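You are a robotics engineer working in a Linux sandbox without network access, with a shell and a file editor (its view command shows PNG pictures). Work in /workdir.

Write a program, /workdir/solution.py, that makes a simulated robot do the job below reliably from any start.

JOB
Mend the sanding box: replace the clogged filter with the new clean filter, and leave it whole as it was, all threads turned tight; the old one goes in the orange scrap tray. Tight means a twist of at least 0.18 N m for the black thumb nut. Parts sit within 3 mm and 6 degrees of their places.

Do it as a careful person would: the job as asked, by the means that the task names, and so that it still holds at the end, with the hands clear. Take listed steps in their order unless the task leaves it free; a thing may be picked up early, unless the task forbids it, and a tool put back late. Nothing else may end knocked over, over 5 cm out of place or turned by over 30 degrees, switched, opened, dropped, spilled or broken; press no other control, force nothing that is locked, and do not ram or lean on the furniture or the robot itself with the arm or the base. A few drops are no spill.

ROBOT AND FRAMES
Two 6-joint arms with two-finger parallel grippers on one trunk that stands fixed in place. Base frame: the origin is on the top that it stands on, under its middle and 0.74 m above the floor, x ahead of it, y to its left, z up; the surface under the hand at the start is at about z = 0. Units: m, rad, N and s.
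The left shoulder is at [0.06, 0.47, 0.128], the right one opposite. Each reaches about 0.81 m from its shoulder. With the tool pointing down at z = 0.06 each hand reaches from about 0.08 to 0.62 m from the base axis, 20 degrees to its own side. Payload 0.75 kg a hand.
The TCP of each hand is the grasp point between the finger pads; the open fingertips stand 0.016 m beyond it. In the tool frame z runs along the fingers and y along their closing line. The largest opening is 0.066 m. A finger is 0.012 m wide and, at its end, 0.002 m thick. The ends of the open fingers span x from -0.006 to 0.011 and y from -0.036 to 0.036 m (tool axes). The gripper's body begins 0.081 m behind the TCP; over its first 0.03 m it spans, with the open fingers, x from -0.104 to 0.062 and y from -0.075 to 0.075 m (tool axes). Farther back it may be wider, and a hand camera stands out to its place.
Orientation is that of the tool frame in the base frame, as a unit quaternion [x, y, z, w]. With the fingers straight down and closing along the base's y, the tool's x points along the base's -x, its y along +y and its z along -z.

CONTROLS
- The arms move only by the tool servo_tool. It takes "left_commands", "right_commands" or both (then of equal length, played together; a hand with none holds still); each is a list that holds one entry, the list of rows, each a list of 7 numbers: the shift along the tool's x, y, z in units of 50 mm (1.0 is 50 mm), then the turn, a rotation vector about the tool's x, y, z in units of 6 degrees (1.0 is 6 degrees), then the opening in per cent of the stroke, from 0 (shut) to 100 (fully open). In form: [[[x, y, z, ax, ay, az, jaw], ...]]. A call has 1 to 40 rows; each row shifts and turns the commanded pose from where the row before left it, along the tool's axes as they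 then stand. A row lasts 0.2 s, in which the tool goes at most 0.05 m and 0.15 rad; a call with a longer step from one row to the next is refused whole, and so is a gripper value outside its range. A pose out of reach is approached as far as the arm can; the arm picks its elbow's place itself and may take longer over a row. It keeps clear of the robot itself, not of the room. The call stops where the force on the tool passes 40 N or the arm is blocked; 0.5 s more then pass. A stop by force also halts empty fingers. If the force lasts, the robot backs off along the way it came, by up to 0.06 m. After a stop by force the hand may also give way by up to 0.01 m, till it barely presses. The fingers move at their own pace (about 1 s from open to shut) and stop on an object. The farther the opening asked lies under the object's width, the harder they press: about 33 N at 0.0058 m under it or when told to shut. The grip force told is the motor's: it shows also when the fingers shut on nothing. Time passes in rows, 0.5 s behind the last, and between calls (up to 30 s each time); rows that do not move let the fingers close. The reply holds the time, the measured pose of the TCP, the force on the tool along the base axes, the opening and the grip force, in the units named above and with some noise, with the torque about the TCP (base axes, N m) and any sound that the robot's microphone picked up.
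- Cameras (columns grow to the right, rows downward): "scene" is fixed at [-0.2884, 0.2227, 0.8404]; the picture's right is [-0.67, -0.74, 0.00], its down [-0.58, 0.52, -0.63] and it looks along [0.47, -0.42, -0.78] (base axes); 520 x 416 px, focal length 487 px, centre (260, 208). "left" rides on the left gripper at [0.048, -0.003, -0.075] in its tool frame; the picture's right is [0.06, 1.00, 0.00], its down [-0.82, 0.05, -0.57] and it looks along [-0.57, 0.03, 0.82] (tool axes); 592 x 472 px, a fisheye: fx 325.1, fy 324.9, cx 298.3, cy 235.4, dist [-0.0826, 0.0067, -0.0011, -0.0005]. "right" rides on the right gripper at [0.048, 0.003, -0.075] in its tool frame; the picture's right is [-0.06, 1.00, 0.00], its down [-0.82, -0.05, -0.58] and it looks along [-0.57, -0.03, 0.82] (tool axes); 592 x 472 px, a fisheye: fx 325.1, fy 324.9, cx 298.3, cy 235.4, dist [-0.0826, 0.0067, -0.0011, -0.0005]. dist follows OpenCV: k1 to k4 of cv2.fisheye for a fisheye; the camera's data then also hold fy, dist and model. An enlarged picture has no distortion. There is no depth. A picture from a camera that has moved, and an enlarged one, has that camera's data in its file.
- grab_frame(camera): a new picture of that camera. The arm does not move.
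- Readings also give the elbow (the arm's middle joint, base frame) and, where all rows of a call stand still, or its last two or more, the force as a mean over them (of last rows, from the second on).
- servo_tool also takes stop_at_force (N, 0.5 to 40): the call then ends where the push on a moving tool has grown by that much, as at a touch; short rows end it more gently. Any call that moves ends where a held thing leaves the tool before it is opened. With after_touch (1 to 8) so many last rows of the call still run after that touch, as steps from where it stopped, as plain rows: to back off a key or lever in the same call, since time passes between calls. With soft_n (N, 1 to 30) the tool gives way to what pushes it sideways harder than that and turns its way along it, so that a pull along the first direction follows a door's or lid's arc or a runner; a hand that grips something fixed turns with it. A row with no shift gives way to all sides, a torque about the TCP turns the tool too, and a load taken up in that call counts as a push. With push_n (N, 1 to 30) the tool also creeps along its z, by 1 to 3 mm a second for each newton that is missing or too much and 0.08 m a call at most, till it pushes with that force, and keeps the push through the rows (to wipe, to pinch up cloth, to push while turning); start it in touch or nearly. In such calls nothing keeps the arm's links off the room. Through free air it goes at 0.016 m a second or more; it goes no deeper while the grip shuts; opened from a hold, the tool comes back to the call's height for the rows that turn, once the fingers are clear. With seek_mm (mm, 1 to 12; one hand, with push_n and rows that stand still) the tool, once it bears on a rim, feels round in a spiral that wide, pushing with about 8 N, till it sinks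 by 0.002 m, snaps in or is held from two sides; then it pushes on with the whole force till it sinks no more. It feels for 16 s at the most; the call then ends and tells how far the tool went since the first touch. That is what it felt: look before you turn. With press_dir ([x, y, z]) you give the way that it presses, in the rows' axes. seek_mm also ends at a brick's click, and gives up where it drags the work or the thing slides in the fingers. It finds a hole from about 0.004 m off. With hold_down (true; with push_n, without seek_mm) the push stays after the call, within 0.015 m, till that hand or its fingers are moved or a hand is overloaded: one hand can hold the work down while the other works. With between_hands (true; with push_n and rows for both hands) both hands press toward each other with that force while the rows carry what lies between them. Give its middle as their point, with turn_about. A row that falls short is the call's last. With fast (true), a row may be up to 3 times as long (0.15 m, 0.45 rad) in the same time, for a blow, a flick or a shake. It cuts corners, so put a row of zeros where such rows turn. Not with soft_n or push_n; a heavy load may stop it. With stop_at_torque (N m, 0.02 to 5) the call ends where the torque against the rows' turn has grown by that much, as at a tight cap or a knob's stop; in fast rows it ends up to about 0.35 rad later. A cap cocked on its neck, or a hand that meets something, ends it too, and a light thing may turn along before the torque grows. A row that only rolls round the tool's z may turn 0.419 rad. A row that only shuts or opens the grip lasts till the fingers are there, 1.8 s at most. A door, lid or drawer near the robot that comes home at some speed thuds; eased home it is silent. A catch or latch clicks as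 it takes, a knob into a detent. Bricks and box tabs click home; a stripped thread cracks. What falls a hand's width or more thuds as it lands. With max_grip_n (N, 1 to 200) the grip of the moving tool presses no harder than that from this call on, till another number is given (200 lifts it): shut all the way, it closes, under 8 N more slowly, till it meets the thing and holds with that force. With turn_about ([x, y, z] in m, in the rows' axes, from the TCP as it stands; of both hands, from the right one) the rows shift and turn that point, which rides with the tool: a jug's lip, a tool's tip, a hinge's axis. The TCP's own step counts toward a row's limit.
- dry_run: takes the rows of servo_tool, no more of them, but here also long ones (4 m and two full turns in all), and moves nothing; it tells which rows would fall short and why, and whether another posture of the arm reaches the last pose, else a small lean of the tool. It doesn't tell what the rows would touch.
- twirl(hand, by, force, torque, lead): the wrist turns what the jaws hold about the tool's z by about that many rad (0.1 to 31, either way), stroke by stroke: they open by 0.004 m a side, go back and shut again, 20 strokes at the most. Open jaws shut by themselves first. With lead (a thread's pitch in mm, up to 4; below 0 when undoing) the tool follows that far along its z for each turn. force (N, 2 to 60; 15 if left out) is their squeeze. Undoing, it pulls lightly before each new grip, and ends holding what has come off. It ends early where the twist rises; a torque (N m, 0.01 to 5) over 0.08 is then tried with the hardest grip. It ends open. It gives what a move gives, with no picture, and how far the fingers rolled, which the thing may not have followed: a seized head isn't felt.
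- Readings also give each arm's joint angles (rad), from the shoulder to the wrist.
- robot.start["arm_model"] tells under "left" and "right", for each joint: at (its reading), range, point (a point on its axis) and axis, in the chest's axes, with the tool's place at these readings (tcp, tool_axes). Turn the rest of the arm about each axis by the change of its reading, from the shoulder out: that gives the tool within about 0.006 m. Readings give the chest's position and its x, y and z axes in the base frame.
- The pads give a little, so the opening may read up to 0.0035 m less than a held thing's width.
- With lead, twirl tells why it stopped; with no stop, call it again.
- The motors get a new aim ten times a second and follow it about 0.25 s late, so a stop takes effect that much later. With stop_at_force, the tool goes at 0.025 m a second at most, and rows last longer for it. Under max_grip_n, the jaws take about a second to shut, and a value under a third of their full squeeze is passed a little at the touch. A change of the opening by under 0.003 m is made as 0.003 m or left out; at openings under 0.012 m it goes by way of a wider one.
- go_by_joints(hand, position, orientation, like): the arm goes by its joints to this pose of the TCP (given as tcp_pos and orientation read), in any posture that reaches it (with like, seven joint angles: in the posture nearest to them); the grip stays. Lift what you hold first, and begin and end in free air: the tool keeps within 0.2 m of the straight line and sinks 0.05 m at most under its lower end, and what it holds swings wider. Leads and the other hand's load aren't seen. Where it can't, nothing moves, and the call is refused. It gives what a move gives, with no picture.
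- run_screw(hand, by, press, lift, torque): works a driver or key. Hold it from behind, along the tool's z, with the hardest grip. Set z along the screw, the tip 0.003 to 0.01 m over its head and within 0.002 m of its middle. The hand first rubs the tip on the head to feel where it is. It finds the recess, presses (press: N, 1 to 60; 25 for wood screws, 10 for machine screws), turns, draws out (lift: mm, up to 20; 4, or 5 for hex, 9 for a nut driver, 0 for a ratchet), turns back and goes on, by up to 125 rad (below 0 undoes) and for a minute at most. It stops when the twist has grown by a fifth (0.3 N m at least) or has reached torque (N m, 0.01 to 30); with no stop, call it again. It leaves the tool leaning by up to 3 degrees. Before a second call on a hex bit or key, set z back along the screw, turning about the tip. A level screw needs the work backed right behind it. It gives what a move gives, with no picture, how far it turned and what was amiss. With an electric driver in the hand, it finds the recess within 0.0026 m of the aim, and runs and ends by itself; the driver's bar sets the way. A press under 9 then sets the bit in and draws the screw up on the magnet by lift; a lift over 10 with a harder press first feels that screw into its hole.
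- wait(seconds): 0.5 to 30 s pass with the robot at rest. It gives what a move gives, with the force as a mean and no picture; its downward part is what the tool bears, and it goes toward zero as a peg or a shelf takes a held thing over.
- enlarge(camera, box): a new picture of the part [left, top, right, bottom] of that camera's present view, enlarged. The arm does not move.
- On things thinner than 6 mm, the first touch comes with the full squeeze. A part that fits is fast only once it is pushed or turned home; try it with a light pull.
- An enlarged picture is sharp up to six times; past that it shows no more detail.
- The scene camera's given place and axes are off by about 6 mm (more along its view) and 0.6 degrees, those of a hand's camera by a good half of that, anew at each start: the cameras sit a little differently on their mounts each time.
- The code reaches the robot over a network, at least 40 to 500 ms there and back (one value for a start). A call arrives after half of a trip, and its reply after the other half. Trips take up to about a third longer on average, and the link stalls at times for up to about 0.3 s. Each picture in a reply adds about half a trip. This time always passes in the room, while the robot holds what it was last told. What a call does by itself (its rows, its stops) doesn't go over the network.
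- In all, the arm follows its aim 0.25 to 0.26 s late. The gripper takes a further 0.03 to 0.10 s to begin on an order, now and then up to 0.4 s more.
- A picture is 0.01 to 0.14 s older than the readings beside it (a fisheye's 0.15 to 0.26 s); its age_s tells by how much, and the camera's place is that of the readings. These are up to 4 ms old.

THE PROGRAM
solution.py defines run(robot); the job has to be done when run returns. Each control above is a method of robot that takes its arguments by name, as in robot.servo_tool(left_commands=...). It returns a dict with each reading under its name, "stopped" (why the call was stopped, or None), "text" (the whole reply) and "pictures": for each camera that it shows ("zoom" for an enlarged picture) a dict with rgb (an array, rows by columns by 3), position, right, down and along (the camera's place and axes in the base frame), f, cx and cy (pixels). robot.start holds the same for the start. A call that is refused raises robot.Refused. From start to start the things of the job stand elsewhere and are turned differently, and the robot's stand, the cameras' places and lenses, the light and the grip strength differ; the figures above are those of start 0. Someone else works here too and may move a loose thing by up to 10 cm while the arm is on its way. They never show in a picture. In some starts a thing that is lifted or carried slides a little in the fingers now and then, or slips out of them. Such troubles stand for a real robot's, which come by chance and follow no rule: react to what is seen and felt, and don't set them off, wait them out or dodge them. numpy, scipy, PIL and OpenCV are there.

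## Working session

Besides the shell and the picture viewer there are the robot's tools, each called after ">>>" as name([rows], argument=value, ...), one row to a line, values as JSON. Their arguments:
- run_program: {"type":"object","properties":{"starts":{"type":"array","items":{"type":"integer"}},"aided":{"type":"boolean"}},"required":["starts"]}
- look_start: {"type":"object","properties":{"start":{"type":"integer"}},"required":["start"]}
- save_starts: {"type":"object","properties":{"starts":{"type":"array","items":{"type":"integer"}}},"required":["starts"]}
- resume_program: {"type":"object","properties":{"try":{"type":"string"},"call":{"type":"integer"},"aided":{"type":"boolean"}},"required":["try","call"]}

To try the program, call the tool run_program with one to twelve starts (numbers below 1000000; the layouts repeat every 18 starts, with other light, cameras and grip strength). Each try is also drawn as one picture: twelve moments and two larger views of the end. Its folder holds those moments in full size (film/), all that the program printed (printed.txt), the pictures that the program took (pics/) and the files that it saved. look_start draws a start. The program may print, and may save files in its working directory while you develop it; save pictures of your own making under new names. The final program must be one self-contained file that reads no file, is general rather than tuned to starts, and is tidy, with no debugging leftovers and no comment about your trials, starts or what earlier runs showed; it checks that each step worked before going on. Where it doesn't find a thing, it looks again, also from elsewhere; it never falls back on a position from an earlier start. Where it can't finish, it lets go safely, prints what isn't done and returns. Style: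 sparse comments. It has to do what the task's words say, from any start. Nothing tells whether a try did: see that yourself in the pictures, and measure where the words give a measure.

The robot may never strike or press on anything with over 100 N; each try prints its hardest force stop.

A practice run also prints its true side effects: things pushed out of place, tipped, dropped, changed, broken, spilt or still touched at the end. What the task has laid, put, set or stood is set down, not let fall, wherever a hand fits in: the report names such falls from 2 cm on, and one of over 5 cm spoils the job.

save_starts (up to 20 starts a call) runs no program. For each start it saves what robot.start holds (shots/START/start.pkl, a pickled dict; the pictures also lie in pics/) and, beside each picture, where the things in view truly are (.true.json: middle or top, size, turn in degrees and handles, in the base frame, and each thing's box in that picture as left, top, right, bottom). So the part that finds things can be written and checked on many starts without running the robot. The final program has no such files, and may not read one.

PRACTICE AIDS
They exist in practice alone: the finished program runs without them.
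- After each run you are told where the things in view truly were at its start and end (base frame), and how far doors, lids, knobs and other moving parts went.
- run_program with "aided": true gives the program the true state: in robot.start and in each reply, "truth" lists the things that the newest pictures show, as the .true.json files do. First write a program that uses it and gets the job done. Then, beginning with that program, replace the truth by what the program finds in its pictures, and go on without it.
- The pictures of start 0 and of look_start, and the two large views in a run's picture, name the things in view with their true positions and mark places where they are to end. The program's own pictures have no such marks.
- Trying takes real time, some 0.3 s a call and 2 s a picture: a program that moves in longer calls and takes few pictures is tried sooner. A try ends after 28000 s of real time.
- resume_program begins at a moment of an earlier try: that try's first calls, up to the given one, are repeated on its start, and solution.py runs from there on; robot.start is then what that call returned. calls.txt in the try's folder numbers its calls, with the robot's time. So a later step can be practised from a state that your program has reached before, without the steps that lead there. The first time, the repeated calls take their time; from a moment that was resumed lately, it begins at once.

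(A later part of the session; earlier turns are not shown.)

```bash
cd /workdir; ls; cat mk.sh; wc -l src/*; cat src/a_geom.py
```

```text
__pycache__
dev
mk.sh
mont.py
pics
runs
shots
solution.py
src
src_014
src_015
src_016
src_017
src_018
src_019
start0
#!/bin/bash
cd /workdir; cat src/a_geom.py src/b_vision.py src/c_shapes.py src/c_nut.py src/d_arm.py "$@" src/z_dev.py > solution.py; python3 -m py_compile solution.py
  107 src/a_geom.py
  229 src/b_vision.py
   88 src/c_nut.py
   90 src/c_shapes.py
  196 src/d_arm.py
  722 src/e_job.py
    4 src/y_big.py
   21 src/y_drop.py
    4 src/y_nuts.py
   43 src/z_dev.py
 1504 total
"""Replaces the filter of the sanding box.

Each hand camera is calibrated on its own fingers. Edge models of the parts, fitted to its pictures, give
the tool's true pose, and the arm is then brought to its aim joint by joint, through the joints' friction.
"""
from contextlib import suppress
from itertools import combinations

import cv2
import numpy as np
from scipy import fft
from scipy.spatial.transform import Rotation

MM = 1e-3
DEG = np.pi / 180


class Trouble(Exception):
    """The job cannot go on."""


class Mishap(Trouble):
    """A step went wrong and may be tried again."""


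class Lost(Trouble):
    """A hand does not find a part within its reach."""


# ---------------------------------------------------------------- poses

def pose(R=None, p=(0, 0, 0)):
    T = np.eye(4)
    if R is not None:
        T[:3, :3] = R
    T[:3, 3] = p
    return T


def squared(T):
    return pose(Rotation.from_matrix(T[:3, :3]).as_matrix(), T[:3, 3])


def shift(x=0.0, y=0.0, z=0.0):
    return pose(p=(x, y, z))


def inv(T):
    return pose(T[:3, :3].T, -T[:3, :3].T @ T[:3, 3])


def apply(T, P):
    return np.asarray(P) @ T[:3, :3].T + T[:3, 3]


def turn(v):
    return Rotation.from_rotvec(v).as_matrix()


def turn_of(R):
    return Rotation.from_matrix(R).as_rotvec()


def from_vector(v):
    return pose(turn(v[3:]), v[:3])


def to_vector(T):
    return np.r_[T[:3, 3], turn_of(T[:3, :3])]


def gap(A, B):
    """Shift and turn from A to B, both in the base axes."""
    return np.r_[B[:3, 3] - A[:3, 3], turn_of(B[:3, :3] @ A[:3, :3].T)]


def moved(T, d):
    return pose(turn(d[3:]) @ T[:3, :3], T[:3, 3] + d[:3])


def level(p, yaw):
    return pose(turn([0, 0, yaw]), p)


def downward(p, yaw):
    """A tool pose with the fingers straight down and the camera looking along yaw."""
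    return pose(turn([0, 0, yaw]) @ np.diag([-1.0, 1, -1]), p)


def yaw_of(T):
    return np.arctan2(T[1, 0] - T[0, 1], T[0, 0] + T[1, 1])


def heading(tool):
    return np.arctan2(-tool[1, 0], -tool[0, 0])


def tilt_of(T):
    return np.arccos(min(1.0, abs(T[2, 2])))


def wrap(a, period=2 * np.pi):
    return (a + period / 2) % period - period / 2


norm = np.linalg.norm
```

```bash
cd /workdir; cat src/e_job.py
```

```text
# ---------------------------------------------------------------- finding and handling parts

CARRY = 0.16  # height of the TCP at which a part in the hand clears the box
TAB = (3.8 * MM, 0, 22 * MM)  # where the TCP stands when the pads hold a tab by its middle
SWING = 2.7  # how far the wrist rolls either way
CONTACT = 5.5  # N of upward force that friction alone doesn't give
FLOORS = np.array([5, 88, 42, 60]) * MM  # table or mat, top of the box, bottom of the pocket, filter
ELBOW_ROOM = 0.23  # a raised hand any nearer to the shoulder swings the elbow far out behind
LEANING = 14 * DEG  # a part that is tilted more is first laid flat
LEAFLET = 0.42, 0.36  # it stands beyond this x and to the right of this y, and shows pictures of the parts
CLEARING = np.array([0.37, 0.54])  # from the box to where the left hand has room to lean over
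MIDWAY = np.array([0.305, -0.02])  # both hands reach here
LOOKOUTS = [(0.2, 0.29), (0.16, 0.22), (0.29, 0.4), (0.27, 0.18), (0.16, 0.1), (0.27, 0.02), (0.16, -0.04),
            (0.32, 0.5)]
NUDGES = np.array([(0, 0, 0), (3, 0, 0), (-3, 0, 0), (0, 3, 0), (0, -3, 0), (0, 6, 0), (0, -6, 0), (0, 0, 4),
                   (0, 0, -4)]) * MM
FINE = np.arange(-4, 5, 2) * MM


class Part:
    def __init__(self, name, shape, height, width=0.0, grasp=(0, 0, 0), spots=()):
        self.name, self.shape = name, shape
        self.leaning_shape = LEANING_FILTER if shape is FILTER else shape
        self.height = height  # of its origin over its foot
        self.width = width  # opening at which the fingers hold it
        self.grasp = downward(grasp, 0)
        self.spots = list(spots)  # where it may be parked: x and y from the box, and the height of the floor
        self.round = shape is NUT
        self.contrast = 3.0 if self.round else 6.0
        self.place = self.twin = None
        self.fallen = False
        self.loose, self.raised = False, 0.0  # of a nut: off its stud, or so far above its seat
        self.upset = False  # of a nut: not known to be upright


def both_ways(place):
    return place, place @ level((0, 0, 0), np.pi)


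def facing(arm, place):
    """The place, or the same turned end for end: x points up a slope, or else where it asks less of the wrist."""
    wrist = lambda T: abs(arm.wrist(T @ downward((0, 0, 0), 0)))
    uphill = [T for T in both_ways(place) if T[2, 0] > np.sin(LEANING) and wrist(T) < SWING]
    return min(uphill or both_ways(place), key=wrist)


def tab_grasp(arm, part):
    """The tool's pose in a part's frame; on a tab that leans, it goes along with a share of the slope."""
    place = facing(arm, part.place)
    if tilt_of(place) < LEANING:
        return inv(part.place) @ place @ part.grasp
    tool = lambda askew: place @ pose(turn([*askew, 0]), (0, 0, 11 * MM)) @ shift(z=-11 * MM) @ part.grasp
    askews = np.array([(roll, pitch) for roll in range(-20, 21, 5) for pitch in range(-35, 36, 5)]) * DEG
    for askew in sorted(askews, key=lambda askew: norm([2.5 * askew[0], askew[1], tilt_of(tool(askew))])):
        if tilt_of(tool(askew)) < 48 * DEG and all(arm.attains(tool(askew) @ shift(z=z)) for z in (0, -0.045)):
            return inv(part.place) @ tool(askew)
    raise Trouble(f'the {part.name} lies so that it cannot be gripped')


def pinch(nut, yaw, pitch):
    """A tool pose with the fingers on either side of a loose nut's disc."""
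    depth = min(4 * MM, disc_height(nut.place) - 4.5 * MM)
    return (downward((nut.place @ DISC)[:3, 3], yaw) @ pose(turn([0, pitch, 0]))
            @ shift(-TAB[0] * nut.upset, 0, depth - 16 * MM))


def is_orange(view, tray):
    rim = view.project(apply(tray, rectangle(83.5, 58.5, 0, trim=12)[None, :, :3]))
    red, _, blue = np.median(view.sample(rim)[0], 0)
    return blue < 0.55 * red


def aloft(arm, T, height):
    """The pose raised to at least a height, and moved out from the shoulder or in to it if need be."""
    out, height = T[:2, 3] - arm.shoulder[:2], max(height, T[2, 3])
    radius = np.clip(norm(out), ELBOW_ROOM, 0.605 - 0.39 * height)
    return shift(*out * (radius / norm(out) - 1), height - T[2, 3]) @ T


def travel(arm, target, height=CARRY):
    """Up, across and down to a pose."""
    here = arm.tool
    if norm(gap(here, target)[:2]) > 0.02 or norm(gap(here, target)[3:]) > 20 * DEG:
        if here[2, 3] < height - 0.01:
            arm.step(aloft(arm, here, height))
        if (here[0, 3] > LEAFLET[0]) != (target[0, 3] > LEAFLET[0]) and max(here[1, 3], target[1, 3]) > LEAFLET[1]:
            arm.step(downward((0.3, 0.45, height), heading(here)))
        arm.step(aloft(arm, target, height))
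    if not arm.settle(target, 3 * MM, 4 * MM, 3 * DEG, tries=6):
        raise Mishap(f'the {arm.name} hand falls short of its aim')


def rest(arm):
    travel(arm, downward((0.24, 0.33 * arm.side, 0.22), 0), 0.19)


class Hands:
    """Sighting, picking and placing, by either arm."""

    box = tray = parts = None

    def may_be(self, arm, part, view, found):
        """Whether a fit can be the part, and not something that looks like it."""
        eye, point = view.camera[:3, 3], (view.camera @ found.T)[:3, 3]
        ray = (point - eye) / norm(point - eye)
        if point[0] > LEAFLET[0] and point[1] < LEAFLET[1] or part.round and not arm.reaches(point):
            return False
        if part.upset:
            sight = apply(inv(self.box.place), [eye, eye + 2 * ((view.camera @ found.T @ DISC)[:3, 3] - eye)])
            if hidden(sight[1:], sight[0], KNOBS, 3.5 * MM)[0]:
                return False
        if part.twin and part.twin.place is not None:
            return norm(np.cross(ray, part.twin.place[:3, 3] - eye)) > (0.022 if part.round else 0.05)
        return part is not self.tray or is_orange(view, found.T)

    def accept(self, arm, part, view, fits, yaw=None):
        best = best_of(f for f in fits if f.count >= 50 and self.may_be(arm, part, view, f))
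        seen(arm, part, view, best)  #dev
        if best.T is None:
            return False
        expected = part.place is not None and norm(gap(part.place, view.camera @ best.T)[:3]) < 0.012
        if best.share < (0.38 if expected else 0.5):
            return False
        if part is self.box:
            if yaw is not None:
                off = wrap(yaw - yaw_of(view.camera @ best.T), np.pi)
                yaw = yaw_of(view.camera @ best.T) + off if abs(off) < 8 * DEG else None
            arm.learn(view, best, yaw)
        part.place = view.camera @ best.T
        return True

    def options(self, arm, part):
        return dict(contrast=part.contrast, others=[(arm.load.shape, inv(arm.mount) @ arm.held)] if arm.load else [])

    def sight(self, arm, part, radius=0.0, yaw=None):
        """Looks for a part at its place, or within a radius of it."""
        view, options = arm.look(), self.options(arm, part)
        if part.upset:
            middle = (part.place @ DISC)[:3, 3]
            floor = middle[2] - disc_height(part.place)
            if not radius:
                return self.accept(arm, part, view, search_nut(view, [middle], floor + FINE[::2], [part.place[:3, :3]]))
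            spots = [middle, *nut_spots(view, middle, radius, FLOORS[:2], 2)]
            fits = search_nut(view, spots, (floor, *FLOORS[:2]))
            return self.accept(arm, part, view, [f for f in fits if f.merit > 18])
        prior = inv(view.camera) @ part.place
        shape = part.leaning_shape if tilt_of(part.place) > LEANING else part.shape
        sigma = [0.005] * 3 + ([0.01, 0.01, 0.002] if part.round else [0.03] * 3)
        fits = [fit(view, shape, prior, sigma, start=prior @ shift(*d), **options) for d in NUDGES]
        if part.round:
            fits += [fit(view, NUT, prior, sigma, (4, 3, 2, 2), prior @ shift(x, y), **options)
                     for x in FINE for y in FINE]
        if radius:
            yaws = np.array([0] if part.round else range(-12, 13, 3)) * DEG
            fits += search(view, shape, part.place, radius, yaws, np.arange(-14, 15, 7) * MM,
                           0.01 if part.round else 0.06, **options)
        return self.accept(arm, part, view, fits, yaw)

    def scan(self, arm, part, last):
        """Looks for a part all over the camera's view, at each height at which it may lie."""
        view, options = arm.look(), self.options(arm, part)
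        ahead = apply(arm.tool, (-0.06, 0, 0))[:2]
        if part.round:
            part.upset = True
            fits = search_nut(view, nut_spots(view, (*ahead, 0.05), 0.2, FLOORS[:2], 5), FLOORS[:2])
            return self.accept(arm, part, view, [f for f in fits if f.merit > 22])
        fits = []
        for floor in FLOORS if part.width else FLOORS[:1]:
            fits += search(view, part.shape, shift(*ahead, floor + part.height), 0.2, np.arange(0, 180, 4) * DEG,
                           (-5 * MM, 5 * MM), **options)
        if last is not None and part.width:
            fits += search_leaning(view, part.leaning_shape, (*last[:2, 3], 0.06), 0.1, **options)
        return self.accept(arm, part, view, fits)

    def overlook(self, arm, part, **options):
        place = level(part.place[:3, 3], -arm.side * np.pi / 2) if part.round else facing(arm, part.place)
        travel(arm, aloft(arm, downward(apply(place, (-0.03, 0, 0.11)), yaw_of(place)), CARRY))
        return self.sight(arm, part, 0.12, **options)

    def find(self, arm, part, **options):
        """Brings the hand over a part; looks about if it isn't where it was seen last."""
        if not arm.load:
            arm.jaw = STROKE
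        last, spots = part.place, [(x, y * arm.side) for x, y in LOOKOUTS]
        if last is not None:
            if not part.fallen and self.overlook(arm, part, **options):
                return
            x, y = last[:2, 3]
            spots.insert(0, (np.clip(x, 0.14, 0.5 if y > LEAFLET[1] else 0.33), y + 0.1 * arm.side))
        for spot in spots:
            travel(arm, aloft(arm, downward((*spot, 0), -arm.side * np.pi / 2), 0.23))
            if self.scan(arm, part, last) and self.overlook(arm, part):
                part.fallen = False
                return
        part.place, part.fallen = last, True
        raise Lost(f'the {part.name} is nowhere to be seen')

    def track(self, arm, part):
        if not (self.sight(arm, part) or self.sight(arm, part, 0.03)):
            raise Mishap(f'lost sight of the {part.name}')

    def approach(self, arm, part, aim, heights):
        """Comes down on aim(), a tool pose that follows from the part's place, sighting the part on the way."""
        for height in heights:
            back = shift(z=-height)
            for _ in range(5):
                if height > 0.025:
                    travel(arm, aim() @ back)
                else:
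                    arm.settle(aim() @ back, 1 * MM, 1.5 * MM, 1 * DEG, pace=0.006)
                self.track(arm, part)
                if all(np.less(arm.off(aim() @ back), (max(1.5 * MM, height / 8), 6 * MM, 3 * DEG))):
                    break
            else:
                raise Mishap(f'the hand does not come to rest over the {part.name}')

    def close_on(self, arm, part):
        arm.grip(0)
        if not -(15 * MM if part.upset else 2 * MM) < arm.opening - part.width < (4 * MM if part.upset else 2 * MM):
            raise Mishap(f'the fingers missed the {part.name}')

    def hold(self, arm, part):
        place = min(both_ways(part.place), key=lambda T: T[:3, 0] @ arm.tool[:3, 0])
        if part.round and not part.upset:
            place = level(place[:3, 3], heading(arm.tool))
        note(arm.name[0], 'grips', part.name, arm.opening * 1e3, to_vector(inv(place @ part.grasp) @ arm.tool) * UNITS)  #dev
        arm.held = inv(arm.tool) @ place
        arm.held[1, 3] = 0
        arm.load = part

    def lift(self, arm, by):
        start = arm.tool
        for height in np.linspace(0, by, int(abs(by) / 0.012) + 2)[1:]:
            arm.step(shift(z=height) @ start, 0.005)

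    def take(self, arm, part, aim):
        arm.jaw = part.width + 0.018
        part.fallen = part.upset
        self.approach(arm, part, aim, (0.045, 0.018, 0))
        self.close_on(arm, part)
        part.fallen = False
        self.hold(arm, part)
        self.lift(arm, 0.045)

    def stance(self, arm, nut):
        """The heading and the pitch at which the hand best takes a loose nut, clear of the box and the tray."""
        x, y, z = nut.place[:3, 2]
        if z < -0.8 and nut.place[0, 3] > LEAFLET[0]:
            return -np.pi / 2, 35 * DEG
        flat = abs(z) > np.cos(LEANING)
        yaws = (yaw_of(self.box.place) if flat else np.arctan2(y, x)) + np.arange(4) * np.pi / 2

        def merit(yaw, pitch):
            tool = pinch(nut, yaw, pitch)
            room = min(clearance(apply(inv(part.place) @ tool, HAND), bulk)
                       for part, bulk in ((self.box, BOX_BULK), (self.tray, TRAY_BULK)) if part.place is not None)
            wrist, skew = abs(arm.wrist(tool)), abs(tool[:3, 1] @ (x, y, z))
            return min(room, 10 * MM) - 20 * MM * abs(pitch) - 4 * MM * skew - MM * wrist - (wrist > SWING)

        return max(((yaw, pitch) for yaw in yaws for pitch in (0, -20 * DEG)), key=lambda stance: merit(*stance))

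    def pick_nut(self, arm, nut):
        if arm.load:
            return
        if nut.place[0, 3] < LEAFLET[0]:
            self.find(arm, self.box)
        self.find(arm, nut)
        nut.upset = nut.place[2, 2] < np.cos(LEANING)
        stance = self.stance(arm, nut)
        note('stance', np.array(stance) / DEG, 'axis', nut.place[:3, 2], truth('black thumb nut'))  #dev
        if not nut.upset:
            nut.place = level(nut.place[:3, 3], stance[0])
        self.take(arm, nut, lambda: pinch(nut, *stance))

    def pick(self, arm, part):
        if arm.load:
            return
        self.find(arm, part)
        grasp = tab_grasp(arm, part)
        self.take(arm, part, lambda: part.place @ grasp)
        if tilt_of(part.place) > LEANING:
            arm.step(aloft(arm, arm.tool, CARRY + 0.01))
            arm.step(level(apply(arm.tool, arm.held[:3, 3]), yaw_of(arm.tool @ arm.held)) @ inv(arm.held))
            self.park(arm)
            self.pick(arm, part)

    def feel(self, arm):
        """Measures how the part lies in the fingers."""
        part, view = arm.load, arm.look()
        prior = inv(arm.mount) @ arm.held
        if part.round:
            sigma, reaches = [0.003, 0.001, 0.003, 0.01, 0.03, 0.002], (4, 3, 2, 2)
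            starts = [prior @ shift(x, 0, z) for x in FINE for z in np.arange(-8, 5, 2) * MM]
        else:
            sigma, reaches = [0.003, 0.001, 0.003, 0.03, 0.06, 0.03], (10, 8, 6, 4, 3, 2, 2)
            starts = [prior @ from_vector(np.array([x, 0, z, 0, pitch, 0])) for x in FINE[::2] for z in FINE[::2]
                      for pitch in (0, -0.08, 0.08)]
        best = best_of(fit(view, part.shape, prior, sigma, reaches, T, contrast=part.contrast) for T in starts)
        note(arm.name[0], 'feels', part.name, best.share, best.count, to_vector(part.grasp @ arm.mount @ best.T) * UNITS)  #dev
< truncated lines 302-386 >
..., -0.37, 0)])
        self.nuts = {arm: Part(f'{arm.name} nut', NUT, NUT_HEIGHT, 26.5 * MM, (0, 0, 7 * MM),
                               [(0.14, y * arm.side, MAT) for y in (0.09, 0.055, 0.11)]) for arm in self.arms}
        self.parts = self.grille, self.old, self.new, *self.nuts.values()
        for a, b in ((self.old, self.new), tuple(self.nuts.values())):
            a.twin, b.twin = b, a
        self.yaw = None

    def on_box(self, arm, x, y, z):
        return facing(arm, self.box.place) @ shift(x, y, z)

    def on_stud(self, arm, height=0.0):
        """The place of this arm's nut, so far above its seat."""
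        return self.on_box(arm, -STUD_X, 0, PLATE + NUT_HEIGHT + height)

    def prepare(self, arm):
        for y in (0.34, 0.42, 0.28):
            arm.jaw = STROKE
            arm.step(downward((0.27, 0.3 * arm.side, 0.26), 0))
            arm.step(downward((0.27, y * arm.side, 0.15), 0))
            if arm.calibrate():
                return
        raise Trouble(f'the {arm.name} camera does not show the fingers clearly')

    def spot_box(self):
        view = View(self.robot.grab_frame(camera='scene')['pictures']['scene'])
        closed = GRILLE + NUT.shifted(STUD_X, 0, NUT_HEIGHT) + NUT.shifted(-STUD_X, 0, NUT_HEIGHT)
        best = best_of(search(view, closed, shift(0.25, 0, MAT + BOX_HEIGHT + PLATE), 0.25,
                              np.arange(0, 180, 4) * DEG, lean=0.02))
        if best.share > 0.5:
            seen = view.camera @ best.T
            note('scene', best.share, seen[:3, 3] * 1e3, yaw_of(seen) / DEG)  #dev
            self.yaw = yaw_of(seen)
            self.box.place = level((*seen[:2, 3], MAT + BOX_HEIGHT), self.yaw)

    def reach_stud(self, arm):
        nut = self.nuts[arm]
        self.find(arm, self.box, yaw=self.yaw)
        for other in self.arms:
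            if not self.nuts[other].loose:
                self.nuts[other].place = self.on_stud(other)
        arm.jaw = nut.width + 0.014
        self.approach(arm, self.box, lambda: self.on_stud(arm, nut.raised) @ nut.grasp, (0.03, 0.014))
        arm.step(self.on_stud(arm, nut.raised + 4 * MM) @ nut.grasp, 0.005)

    def seize(self, arm, angle):
        """Winds the open hand back to an angle of the wrist and takes the nut on its stud."""
        nut = self.nuts[arm]
        arm.grip(nut.width + 0.011)
        arm.roll(arm.side * arm.q[5] - angle)
        self.track(arm, self.box)
        centre = apply(self.on_stud(arm, np.clip(nut.raised, 0, THREAD)), nut.grasp[:3, 3])
        arm.settle(downward(centre, heading(arm.tool)), 1 * MM, 1.5 * MM, 0.8 * DEG, pace=0.006)
        self.close_on(arm, nut)

    def stroke(self, arm, way, **options):
        """Turns the nut as far as the wrist goes: way is 1 to tighten, -1 to undo."""
        nut = self.nuts[arm]
        self.seize(arm, way * SWING)
        if way > 0:
            arm.step(shift(z=-1.5 * MM) @ arm.tool, free=False)
        turned = arm.roll(2 * way * SWING, **options)
        nut.raised -= PITCH * turned / (2 * np.pi)
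        note(arm.name[0], 'stroke', nut.raised * 1e3, turned, arm.opening * 1e3, (inv(self.on_stud(arm)) @ arm.tool)[:3, 3] * 1e3, arm.force, arm.twist, truth('black thumb nut'))  #dev

    def gauge(self, arm):
        """Measures how far the nut stands above its seat, with the open hand around it."""
        nut = self.nuts[arm]
        guess = np.clip(nut.raised, 0, THREAD)
        arm.grip(nut.width + 0.011)
        arm.roll(arm.side * (arm.q[5] - arm.wrist(self.on_stud(arm) @ nut.grasp)))
        for _ in range(3):
            arm.settle(self.on_stud(arm, guess) @ nut.grasp, 1 * MM, 2 * MM, 1 * DEG, pace=0.006)
            self.track(arm, self.box)
            view = arm.look()
            prior = inv(view.camera) @ self.on_stud(arm, guess)
            best = best_of(fit(view, NUT, prior, [0.4 * MM, 0.4 * MM, 4 * MM, 0.01, 0.01, 0.002], (4, 3, 2, 2),
                               prior @ shift(0, y * MM, z * MM - guess), contrast=nut.contrast)
                           for y in (-1, 0, 1) for z in range(-1, 11))
            off = (inv(self.on_stud(arm)) @ view.camera @ best.T)[:3, 3]
            note(arm.name[0], 'nut height', best.share, best.count, off * 1e3, truth('black thumb nut'))  #dev
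            if best.share > 0.35 and norm(off[:2]) < 2 * MM:
                nut.place, nut.raised, nut.fallen = view.camera @ best.T, off[2], False
                return
            guess += 2 * MM
        nut.fallen = True
        raise Mishap(f'the {nut.name} is not to be seen on its stud')

    def comes_off(self, arm):
        """Pulls lightly at a nut that has risen to the end of its thread."""
        nut = self.nuts[arm]
        self.gauge(arm)
        if nut.raised < THREAD - 1.5 * PITCH:
            return False
        arm.settle(self.on_stud(arm, nut.raised) @ nut.grasp, 1 * MM, 1.2 * MM, pace=0.006)
        self.close_on(arm, nut)
        start, before = arm.tool, gap(self.box.place, arm.tool)[2]
        for rise in (2 * MM, 4 * MM, 6 * MM):
            arm.step(shift(z=rise) @ start, 0.004, free=False)
            if arm.force[2] < -9:
                break
        nut.place = arm.tool @ inv(start) @ nut.place
        self.track(arm, self.box)
        note(arm.name[0], 'pull', (gap(self.box.place, arm.tool)[2] - before) * 1e3, arm.force)  #dev
        if gap(self.box.place, arm.tool)[2] - before > 2 * MM:
            return True
        arm.step(start, 0.004, free=False)
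        nut.raised = THREAD - PITCH
        return False

    def call_in(self, arm, pick, nut):
        """Has the other hand pick a nut up and set it down within this one's reach."""
        other = self.left if arm is self.right else self.right
        rest(arm)
        self.attempt(other, lambda other: (pick(other, nut), self.put_nut(other, MIDWAY)))
        self.attempt(other, rest)

    def fetch_nut(self, arm, nut):
        try:
            self.pick_nut(arm, nut)
        except Lost:
            self.call_in(arm, self.pick_nut, nut)
            self.pick_nut(arm, nut)

    def is_loose(self, arm, nut):
        """Whether a nut is off its stud; one that was missed there is looked for."""
        if nut.fallen and not nut.loose:
            self.find(arm, self.box)
            with suppress(Lost):
                self.find(arm, nut)
            off = gap(self.on_stud(arm), nut.place)
            nut.loose = nut.upset = norm(off[:2]) > 8 * MM or off[2] > THREAD + 5 * MM
        return nut.loose

    def take_nut_off(self, arm):
        nut = self.nuts[arm]
        if not self.is_loose(arm, nut):
            self.reach_stud(arm)
            for _ in range(24):
                self.stroke(arm, -1)
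                if nut.raised > THREAD + PITCH / 2 and self.comes_off(arm):
                    break
            else:
                raise Trouble(f'the {nut.name} does not come off')
            nut.loose = True
            self.hold(arm, nut)
            self.lift(arm, 0.016)
        self.fetch_nut(arm, nut)
        self.park(arm)

    def take_grille_off(self, arm):
        if self.grille.place is None:
            self.find(arm, self.box)
            self.grille.place = self.on_box(arm, 0, 0, PLATE)
        self.pick(arm, self.grille)
        self.park(arm)
        self.box.shape = BOX

    def scrap_filter(self, arm):
        inside = lambda: facing(arm, self.tray.place) @ shift(z=-0.5 * MM)
        if arm.load:
            self.park(arm)
        self.find(arm, self.tray)
        if self.old.place is None:
            self.find(arm, self.box)
            self.old.place = self.on_box(arm, 0, 0, -POCKET)
        self.pick(arm, self.old)
        self.set_down(arm, inside())
        self.track(arm, self.tray)
        self.check(self.old, inside(), 0.025, 6 * DEG)

    def check(self, part, seat, within=3 * MM, lean=2.5 * DEG):
        off = gap(seat, part.place)
        note('check', part.name, off[:3] * 1e3, tilt_of(inv(seat) @ part.place) / DEG, wrap(yaw_of(part.place) - yaw_of(seat), np.pi) / DEG)  #dev
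        if norm(off[:3]) > within or tilt_of(inv(seat) @ part.place) > lean:
            raise Mishap(f'the {part.name} does not sit in its place')

    def install(self, arm, part, seat, clear, offsets):
        """Fits a part that hides the box when held: the empty hand first sights the box from where it will let go."""
        if arm.load or norm(gap(part.place, self.box.place)[:2]) < 0.12:
            self.pick(arm, part)
            self.park(arm)
        self.find(arm, self.box)
        self.approach(arm, self.box, lambda: seat() @ part.grasp, (clear + 0.02, clear))
        self.pick(arm, part)
        travel(arm, shift(z=clear + 0.025) @ seat() @ inv(arm.held))
        self.feel(arm)
        for x, y in offsets:
            self.lower(arm, seat() @ shift(x, y), clear)
            self.feel(arm)
            ends = apply(inv(seat()) @ arm.tool @ arm.held, [(-STUD_X, 0, 0), (STUD_X, 0, 0)])
            note('ends', ends.ravel() * 1e3)  #dev
            if ends[:, 2].max() < 8.5 * MM:
                return self.withdraw(arm)
            self.lift(arm, clear + 3 * MM - ends[:, 2].min())
            self.feel(arm)
        raise Mishap(f'the {part.name} does not go into its place')

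    def fit_filter(self, arm):
        seat = lambda: self.on_box(arm, 0, 0, -POCKET)
        self.install(arm, self.new, seat, POCKET + self.new.height + 4 * MM, 2 * SPIRAL[:7])
        self.track(arm, self.box)
        self.check(self.new, seat())

    def fit_grille(self, arm):
        seat = lambda: self.on_box(arm, 0, 0, PLATE)
        self.install(arm, self.grille, seat, STUD_HEIGHT + 4 * MM, SPIRAL)
        self.check(self.grille, seat(), 7 * MM)
        self.box.shape = COVERED

    def tighten(self, arm):
        nut = self.nuts[arm]
        self.gauge(arm)
        for _ in range(24):
            self.stroke(arm, 1, pace=0.14, stop_at_torque=0.15)
            stopped = arm.reply['stopped']
            if stopped or nut.raised < -1.5 * PITCH:
                self.gauge(arm)
                if stopped and nut.raised < 0.6 * THREAD:
                    break
                if stopped:  # jammed above its seat
                    self.stroke(arm, -1)
        else:
            raise Trouble(f'the {nut.name} does not run down its thread')
        self.seize(arm, 1.0)
        twists = [0.0] * 5
        for _ in range(20):
            arm.roll(0.04)
            note(arm.name[0], 'twist', arm.twist, truth('black thumb nut'))  #dev
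            twists.append(arm.twist)
            if arm.twist > TWIST or np.mean(twists[-5:]) > 0.8 * TWIST:
                return arm.grip(nut.width + 0.014)
        raise Mishap(f'the {nut.name} does not get tight')

    def pick_upright(self, arm, nut):
        """Ends with the nut square in the fingers; the left hand first turns up one that has fallen over."""
        for _ in range(10):
            if arm.load:
                self.park(arm)
            self.fetch_nut(arm, nut)
            if not nut.upset:
                nut.upset = not self.feel(arm)
                if not nut.upset and tilt_of(arm.held) < 8 * DEG:
                    return
            elif arm is self.left:
                self.put_nut(arm, self.box.place[:2, 3] + CLEARING, 6 * MM, -45 * DEG, 35 * DEG)
            else:
                self.put_nut(arm, MIDWAY)
                self.call_in(arm, self.pick_upright, nut)
        raise Trouble(f'the {nut.name} cannot be set upright')

    def fit_nut(self, arm):
        nut = self.nuts[arm]
        if self.is_loose(arm, nut):
            seat = lambda: self.on_stud(arm, THREAD)
            self.pick_upright(arm, nut)
            travel(arm, shift(z=0.035) @ seat() @ inv(arm.held), 0.145)
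            for x, y in [(0, 0), (0, 0), *SPIRAL]:
                if not self.feel(arm) or tilt_of(arm.held) > 12 * DEG:
                    raise Mishap(f'the {nut.name} has turned in the fingers')
                self.approach(arm, self.box, lambda: seat() @ inv(arm.held), (0.016,))
                if self.lower(arm, seat() @ shift(x, y), 12 * MM) < 4 * MM:
                    break
                self.lift(arm, 0.006)
            else:
                nut.upset = True
                raise Mishap(f'the {nut.name} does not go on its stud')
            self.release(arm)
            nut.loose, nut.raised = False, THREAD
        else:
            self.reach_stud(arm)
        self.tighten(arm)
        self.lift(arm, 0.03)

    def steps(self):
        left, right = self.arms
        return [('finding the clean filter', right, lambda arm: self.find(arm, self.new)),
                ('taking off the left nut', left, self.take_nut_off),
                ('taking off the right nut', right, self.take_nut_off),
                ('taking off the grille', left, self.take_grille_off),
                ('putting the clogged filter in the tray', left, self.scrap_filter),
                ('fitting the clean filter', right, self.fit_filter),
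                ('fitting the grille', left, self.fit_grille),
                ('fitting and tightening the left nut', left, self.fit_nut),
                ('fitting and tightening the right nut', right, self.fit_nut)]

    def back_off(self, arm):
        if not arm.load:
            arm.grip(min(STROKE, max(arm.jaw, arm.opening + 0.012)))
        self.lift(arm, 0.03)

    def attempt(self, arm, step):
        for left in range(5, -1, -1):
            try:
                return step(arm)
            except Mishap as mishap:
                note('MISHAP', mishap)  #dev
                if not left:
                    raise Trouble(mishap)
                print(f'Trying again: {mishap}.')
            with suppress(Mishap):
                self.back_off(arm)

    def work(self, steps):
        """Does the steps, striking each from the list once it is done."""
        for arm in self.arms:
            self.attempt(arm, self.prepare)
            self.attempt(arm, rest)
        self.spot_box()
        while steps:
            _, arm, step = steps[0]
            note('=====', _); DEV['step'] = _  #dev
            self.attempt(arm, step)
            steps.pop(0)
            if not steps or steps[0][1] is not arm:
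                self.attempt(arm, rest)

    def give_up(self):
        for arm in self.arms:
            with suppress(Trouble, self.robot.Refused):
                self.back_off(arm)
            with suppress(Trouble, self.robot.Refused):
                self.attempt(arm, lambda arm: arm.load and self.park(arm))
            with suppress(Trouble, self.robot.Refused):
                rest(arm)


def main(robot):
    job = Job(robot)
    steps = job.steps()
    try:
        job.work(steps)
    except (Trouble, robot.Refused) as trouble:
        note('GIVE UP', trouble)  #dev
        print(f'Stopping: {trouble}.')
        job.give_up()
    print('Not done: ' + ', '.join(step[0] for step in steps) + '.' if steps else 'The sanding box is mended.')
```

```bash
cd /workdir; sed -n 298,392p src/e_job.py; cat src/d_arm.py
```

```text
            starts = [prior @ from_vector(np.array([x, 0, z, 0, pitch, 0])) for x in FINE[::2] for z in FINE[::2]
                      for pitch in (0, -0.08, 0.08)]
        best = best_of(fit(view, part.shape, prior, sigma, reaches, T, contrast=part.contrast) for T in starts)
        note(arm.name[0], 'feels', part.name, best.share, best.count, to_vector(part.grasp @ arm.mount @ best.T) * UNITS)  #dev
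        if best.share > 0.35:
            arm.held = arm.mount @ best.T
        return best.share > 0.35

    def lower(self, arm, place, start, beyond=8 * MM):
        """Goes down in small steps till the part bears; tells how high over the place it then is."""
        target = place @ inv(arm.held)
        if gap(target, arm.tool)[2] > start + 8 * MM:
            arm.step(shift(z=start + 4 * MM) @ target, 0.005, stop_at_force=12)
        arm.settle(shift(z=start) @ target, 0.7 * MM, 2 * MM, 0.4 * DEG, pace=0.004)
        for height in np.arange(start - 1.5 * MM, -beyond - 15 * MM, -1.5 * MM):
            arm.step(shift(z=height) @ target, 0.004, free=False)
            left = gap(target, arm.tool)[2]
            if arm.force[2] > CONTACT or left < -beyond:
                break
        if arm.force[2] <= CONTACT:
            raise Mishap(f'nothing bears the {arm.load.name}')
        note(arm.name[0], 'lowered', arm.load.name, gap(target, arm.tool) * UNITS, 'aim', height * 1e3, arm.force, truth(dict(nut='black thumb nut', grille='slatted grille').get(arm.load.name.split()[-1], arm.load.name)))  #dev
        arm.step(arm.tool, free=False)
        return left

    def release(self, arm):
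        part, arm.load = arm.load, None
        part.place = arm.tool @ arm.held
        for _ in range(4):
            arm.grip(part.width + 0.014)
            if arm.opening > arm.jaw - 2 * MM:
                break
            arm.step(shift(z=2 * MM) @ arm.tool)
        return part

    def withdraw(self, arm):
        part = self.release(arm)
        self.lift(arm, 0.04)
        if not part.upset:
            self.track(arm, part)

    def set_down(self, arm, place):
        travel(arm, shift(z=0.05) @ place @ inv(arm.held))
        if not arm.load.upset:
            self.feel(arm)
        slack = 12 * MM * tilt_of(arm.held) * (not arm.load.round)
        if self.lower(arm, place, 12 * MM + slack, 20 * MM) > 9 * MM + slack:
            raise Mishap(f'something lies under the {arm.load.name}')
        self.withdraw(arm)

    def put_nut(self, arm, spot, floor=MAT, least=-22 * DEG, most=10 * DEG):
        """Sets a nut down as nearly upright as a pitch of the hand between two angles brings it."""
        x, _, z = arm.held[:3, 2]
        tool = downward(np.zeros(3), -arm.side * np.pi / 2) @ pose(turn([0, np.clip(np.arctan2(x, -z), least, most), 0]))
        R = (tool @ arm.held)[:3, :3]
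        self.set_down(arm, pose(R, (*spot, floor + disc_height(R))) @ inv(DISC))

    def park(self, arm):
        """Sets the part down beside the box, each time at the next of its spots that is free."""
        part = arm.load
        taken = [other.place[:2, 3] for other in self.parts if other is not part and other.place is not None]
        for x, y, floor in list(part.spots):
            part.spots.append(part.spots.pop(0))
            spot = self.box.place[:2, 3] + (x, y)
            if all(norm(spot - other) > (0.04 if part.round else 0.1) for other in taken):
                break
        if part.round:
            self.put_nut(arm, spot if arm.reaches(spot) else MIDWAY, floor)
        else:
            self.set_down(arm, facing(arm, shift(*spot, floor + part.height)))


# ---------------------------------------------------------------- the job

TWIST = 0.36  # N m read at the wrist: the 0.18 asked for, the joint's friction and a margin
SPIRAL = np.array([(0, 0)] + [(r * np.cos(a), r * np.sin(a)) for r, n in ((1.3, 6), (2.6, 10))
                              for a in np.arange(n) * 2 * np.pi / n]) * MM
COVERED = GRILLE.shifted(0, 0, PLATE)


class Job(Hands):
    def __init__(self, robot):
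        self.robot = robot
        self.left, self.right = self.arms = Arm(robot, 'left'), Arm(robot, 'right')
        self.box = Part('box', COVERED, BOX_HEIGHT)
        self.tray = Part('tray', TRAY, 25 * MM)
        self.grille = Part('grille', GRILLE.unsigned(), PLATE, 5.3 * MM, TAB, [(0.11, 0.37, 0), (0.14, 0.48, 0)])
        self.old = Part('clogged filter', FILTER, 20.5 * MM, 7 * MM, TAB, [(0.14, 0.5, 0), (0.3, 0.45, 0)])
        self.new = Part('clean filter', FILTER, 20.5 * MM, 7 * MM, TAB, [(0.03, -0.21, MAT), (0.11, -0.37, 0)])
        self.nuts = {arm: Part(f'{arm.name} nut', NUT, NUT_HEIGHT, 26.5 * MM, (0, 0, 7 * MM),
                               [(0.14, y * arm.side, MAT) for y in (0.09, 0.055, 0.11)]) for arm in self.arms}
        self.parts = self.grille, self.old, self.new, *self.nuts.values()
        for a, b in ((self.old, self.new), tuple(self.nuts.values())):
            a.twin, b.twin = b, a
        self.yaw = None

# ---------------------------------------------------------------- an arm and its camera

JOINTS = [0, 1, 3, 4, 5, 6]
FRICTION = np.array([1.5, 17, 6.5, 2.5, 2.5, 2.0]) * 1e-3  # rad by which each joint trails its command
SIDEWAYS = 12.5  # N that friction alone doesn't give
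STROKE = 0.066


class Arm:
    def __init__(self, robot, name):
        self.robot, self.name, self.side = robot, name, 1 if name == 'left' else -1
        model = robot.start['arm_model'][name]
        chest = pose(np.array(robot.start['chest axes']).T, robot.start['chest position'])
        self.home = np.array(model['at'])[JOINTS]
        self.limits = np.array(model['range'])[JOINTS]
        self.points = apply(chest, np.array(model['point'])[JOINTS])
        axes = np.array(model['axis'])[JOINTS] @ chest[:3, :3].T
        self.axes = axes / norm(axes, axis=1)[:, None]
        self.home_tool = squared(chest @ pose(np.array(model['tool_axes']).T, model['tcp']))
        self.shoulder = self.points[1]
        along = np.array([-0.5736, 0.0342 * self.side, 0.8184])
        right = np.array([0.0598 * self.side, 0.9982, 0])
        axes = np.array([right, np.cross(along, right), along]).T
        self.given_mount = self.mount = squared(pose(axes, [0.048, -0.003 * self.side, -0.0745]))
        self.error = np.zeros(6)  # from the tool as it is read to the tool as it truly stands
        self.lead = np.zeros(6)  # of the joints' commands over their readings
        self.jaw = STROKE
        self.load = self.held = None  # the part in the fingers and its pose in the tool's frame
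        self.take(robot.start)

    def forward(self, q):
        T, columns = np.eye(4), []
        for axis, point, angle in zip(self.axes, self.points, q - self.home):
            columns.append((T[:3, :3] @ axis, apply(T, point)))
            R = turn(axis * angle)
            T = T @ pose(R, point - R @ point)
        T = T @ self.home_tool
        return T, np.array([np.r_[np.cross(a, T[:3, 3] - p), a] for a, p in columns]).T

    def solve(self, target, q):
        for _ in range(40):
            T, J = self.forward(q)
            miss = gap(T, target)
            if np.abs(miss).max() < 1e-6:
                break
            step = np.linalg.solve(J.T @ J + 1e-5 * np.eye(6), J.T @ miss)
            q = q + step * min(1, 0.3 / np.abs(step).max())
        return q

    def take(self, reply):
        self.reply = reply
        get = lambda key: reply[f'{self.name}_{key}']
        self.read = pose(Rotation.from_quat(get('orientation')).as_matrix(), get('tcp_pos'))
        self.q = self.solve(self.read, np.array(get('joint angles'))[JOINTS])
        self.opening, self.force, self.twist = get('opening'), np.array(get('wrist_force')), get('moment')[2]

    @property
    def tool(self):
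        return moved(self.read, self.error)

    def reaches(self, point):
        return norm(point[:2] - self.shoulder[:2]) < 0.555

    def rows(self, path, pace):
        rows = []
        for A, B in zip(path, path[1:]):
            d, r = B[:3, 3] - A[:3, 3], turn_of(A[:3, :3].T @ B[:3, :3])
            count = int(max(1, np.ceil(norm(d) / pace), np.ceil(norm(r) / min(0.14, 8 * pace))))
            for i in range(count):
                R = A[:3, :3] @ turn(r * i / count)
                rows.append([*(R.T @ d / count / 0.05), *(r / count / (6 * DEG))])
        return rows

    def send(self, rows, **options):
        before = self.q
        jaw = float(np.clip(100 * self.jaw / STROKE, 0, 100))
        rows = [[float(v) for v in row] + [jaw] for row in rows]
        for i in range(0, len(rows), 40):
            self.take(self.robot.servo_tool(**{self.name + '_commands': [rows[i:i + 40]]}, **options))
            if self.reply['stopped']:
                note(self.name, 'stopped', self.reply['stopped'])  #dev
                break
        if self.load and self.opening < min(0.6 * self.load.width, 0.011):
            part, self.load, self.lead = self.load, None, np.zeros(6)
            part.place, part.fallen = self.tool @ self.held, True
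            raise Mishap(f'the {part.name} slipped out of the fingers')
        return self.q - before

    def wrist(self, target):
        """The roll joint's angle at a pose with the fingers down."""
        x, y = target[:2, 3] - self.shoulder[:2]
        return self.side * wrap(heading(target) - np.arctan2(y, x))

    def joints(self, target):
        aim = moved(target, -self.error)
        x, y = aim[:2, 3] - self.shoulder[:2]
        return self.solve(aim, np.r_[-self.side * np.arctan2(y, x), self.q[1:5], self.wrist(aim)])

    def attains(self, target):
        """Whether the joints reach a pose with room to spare."""
        q = self.joints(target)
        spare = np.minimum(q - self.limits[:, 0], self.limits[:, 1] - q).min()
        return spare > 0.2 and norm(gap(moved(self.forward(q)[0], self.error), target)) < MM

    def step(self, target, pace=0.02, free=True, **options):
        """One move towards a true tool pose, each joint's command leading by its friction."""
        aim = self.joints(target)
        way = aim - self.q
        moving = np.abs(way) > 0.6e-3
        lead = np.where(moving, np.sign(way) * FRICTION, np.clip(self.lead, -0.7 * FRICTION, 0.7 * FRICTION))
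        lead = np.where(moving & (self.lead * np.sign(way) > FRICTION) & free, self.lead, lead)
        path = [self.forward(q)[0] for q in (self.q + self.lead, self.q + lead, aim + lead)]
        if abs(way[5]) > 1.5:
            middle = self.forward((self.q + aim) / 2 + lead)[0]
            path.insert(2, pose(middle[:3, :3], (path[1][:3, 3] + path[2][:3, 3]) / 2))
        elif norm(gap(path[1], path[2])[:3]) < 0.004:
            del path[1]
        went = self.send(self.rows(path, pace), **options)
        joints_log(self, way, went, lead, free)  #dev
        self.lead = lead + way - went
        if self.reply['stopped']:
            self.lead = np.zeros(6)
            raise Mishap(f'the {self.name} hand was stopped')
        if free:
            self.lead = np.where(moving & (went * np.sign(way) > 1e-3), np.sign(way) * FRICTION, self.lead)
            self.lead = np.clip(self.lead, -FRICTION - 0.004, FRICTION + 0.004)
        trace(self, 'step', target)  #dev

    def off(self, target):
        d = gap(self.tool, target)
        return norm(d[:2]), abs(d[2]), norm(d[3:])

    def settle(self, target, across=0.5 * MM, height=1.2 * MM, angle=0.5 * DEG, tries=10, pace=0.02):
        for _ in range(tries):
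            if all(np.less(self.off(target), (across, height, angle))):
                return True
            self.step(target, pace)
            if norm(self.force[:2]) > SIDEWAYS:
                self.step(self.tool, free=False)
                raise Mishap(f'the {self.name} hand presses against something')
        return all(np.less(self.off(target), (across, height, angle)))

    def grip(self, opening, **options):
        self.jaw = opening
        self.lead = self.lead - self.send([[0] * 6], **options)

    def roll(self, angle, pace=0.415, **options):
        """Rolls the wrist; a positive angle drives a right-hand thread in."""
        count = int(abs(angle) / pace) + 1
        went = self.send([[0, 0, 0, 0, 0, angle / count / (6 * DEG)]] * count, **options)
        self.lead = self.lead - went
        self.lead[5] -= self.side * angle
        if self.reply['stopped']:
            self.lead = np.zeros(6)
        return -self.side * went[5]

    def picture(self):
        view = View(self.robot.grab_frame(camera=self.name)['pictures'][self.name])
        view.read = view.camera @ inv(self.given_mount)
        view.camera = moved(view.read, self.error) @ self.mount
        keep(self, view)  #dev
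        return view

    def look(self):
        view = self.picture()
        fingers = np.zeros_like(view.free)
        t = np.linspace(0, 1, 6)[:, None]
        for s in (1, -1):
            for hull in FINGER_HULLS:
                P = apply(inv(self.mount), (np.array(hull) * MM + [0, self.opening / 2, 0]) * [1, s, 1])
                for corners in combinations(P, 3):
                    rim = np.vstack([a + (b - a) * t for a, b in zip(corners, corners[1:] + corners[:1])])
                    cv2.fillPoly(fingers, [np.round(view.project(rim)).astype(np.int32)], 1)
        view.free[cv2.dilate(fingers, np.ones((7, 7), np.uint8)) > 0] = 0
        return view

    def calibrate(self):
        """Finds the camera's true place on the hand from the outline of the open fingers."""
        view, shape = self.picture(), finger_shape(self.opening)
        prior = inv(self.given_mount)
        sigma = [0.004, 0.004, 0.008, 0.005, 0.005, 0.005]
        starts = [shift(x, y, z) @ prior for x in (-0.004, 0, 0.004) for y in (-0.004, 0, 0.004)
                  for z in (-0.008, 0, 0.008)]
        best = best_of(fit(view, shape, prior, sigma, (14, 10, 6, 4, 2, 2), start, np.eye(4)) for start in starts)
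        note(self.name, 'mount', best.share, best.count, to_vector(prior @ inv(best.T)) * UNITS)  #dev
        if best.share > 0.85:
            self.mount = inv(best.T)
        return best.share > 0.85

    def learn(self, view, found, yaw=None):
        """Takes the hand's true lean from the fit of a level thing, and its turn too if the thing's is known."""
        seen = view.camera @ found.T
        change = level((0, 0, 0), yaw_of(seen) if yaw is None else yaw)[:3, :3] @ seen[:3, :3].T
        self.error[3:] = turn_of(change @ turn(self.error[3:]))
        view.camera = moved(view.read, self.error) @ self.mount
```

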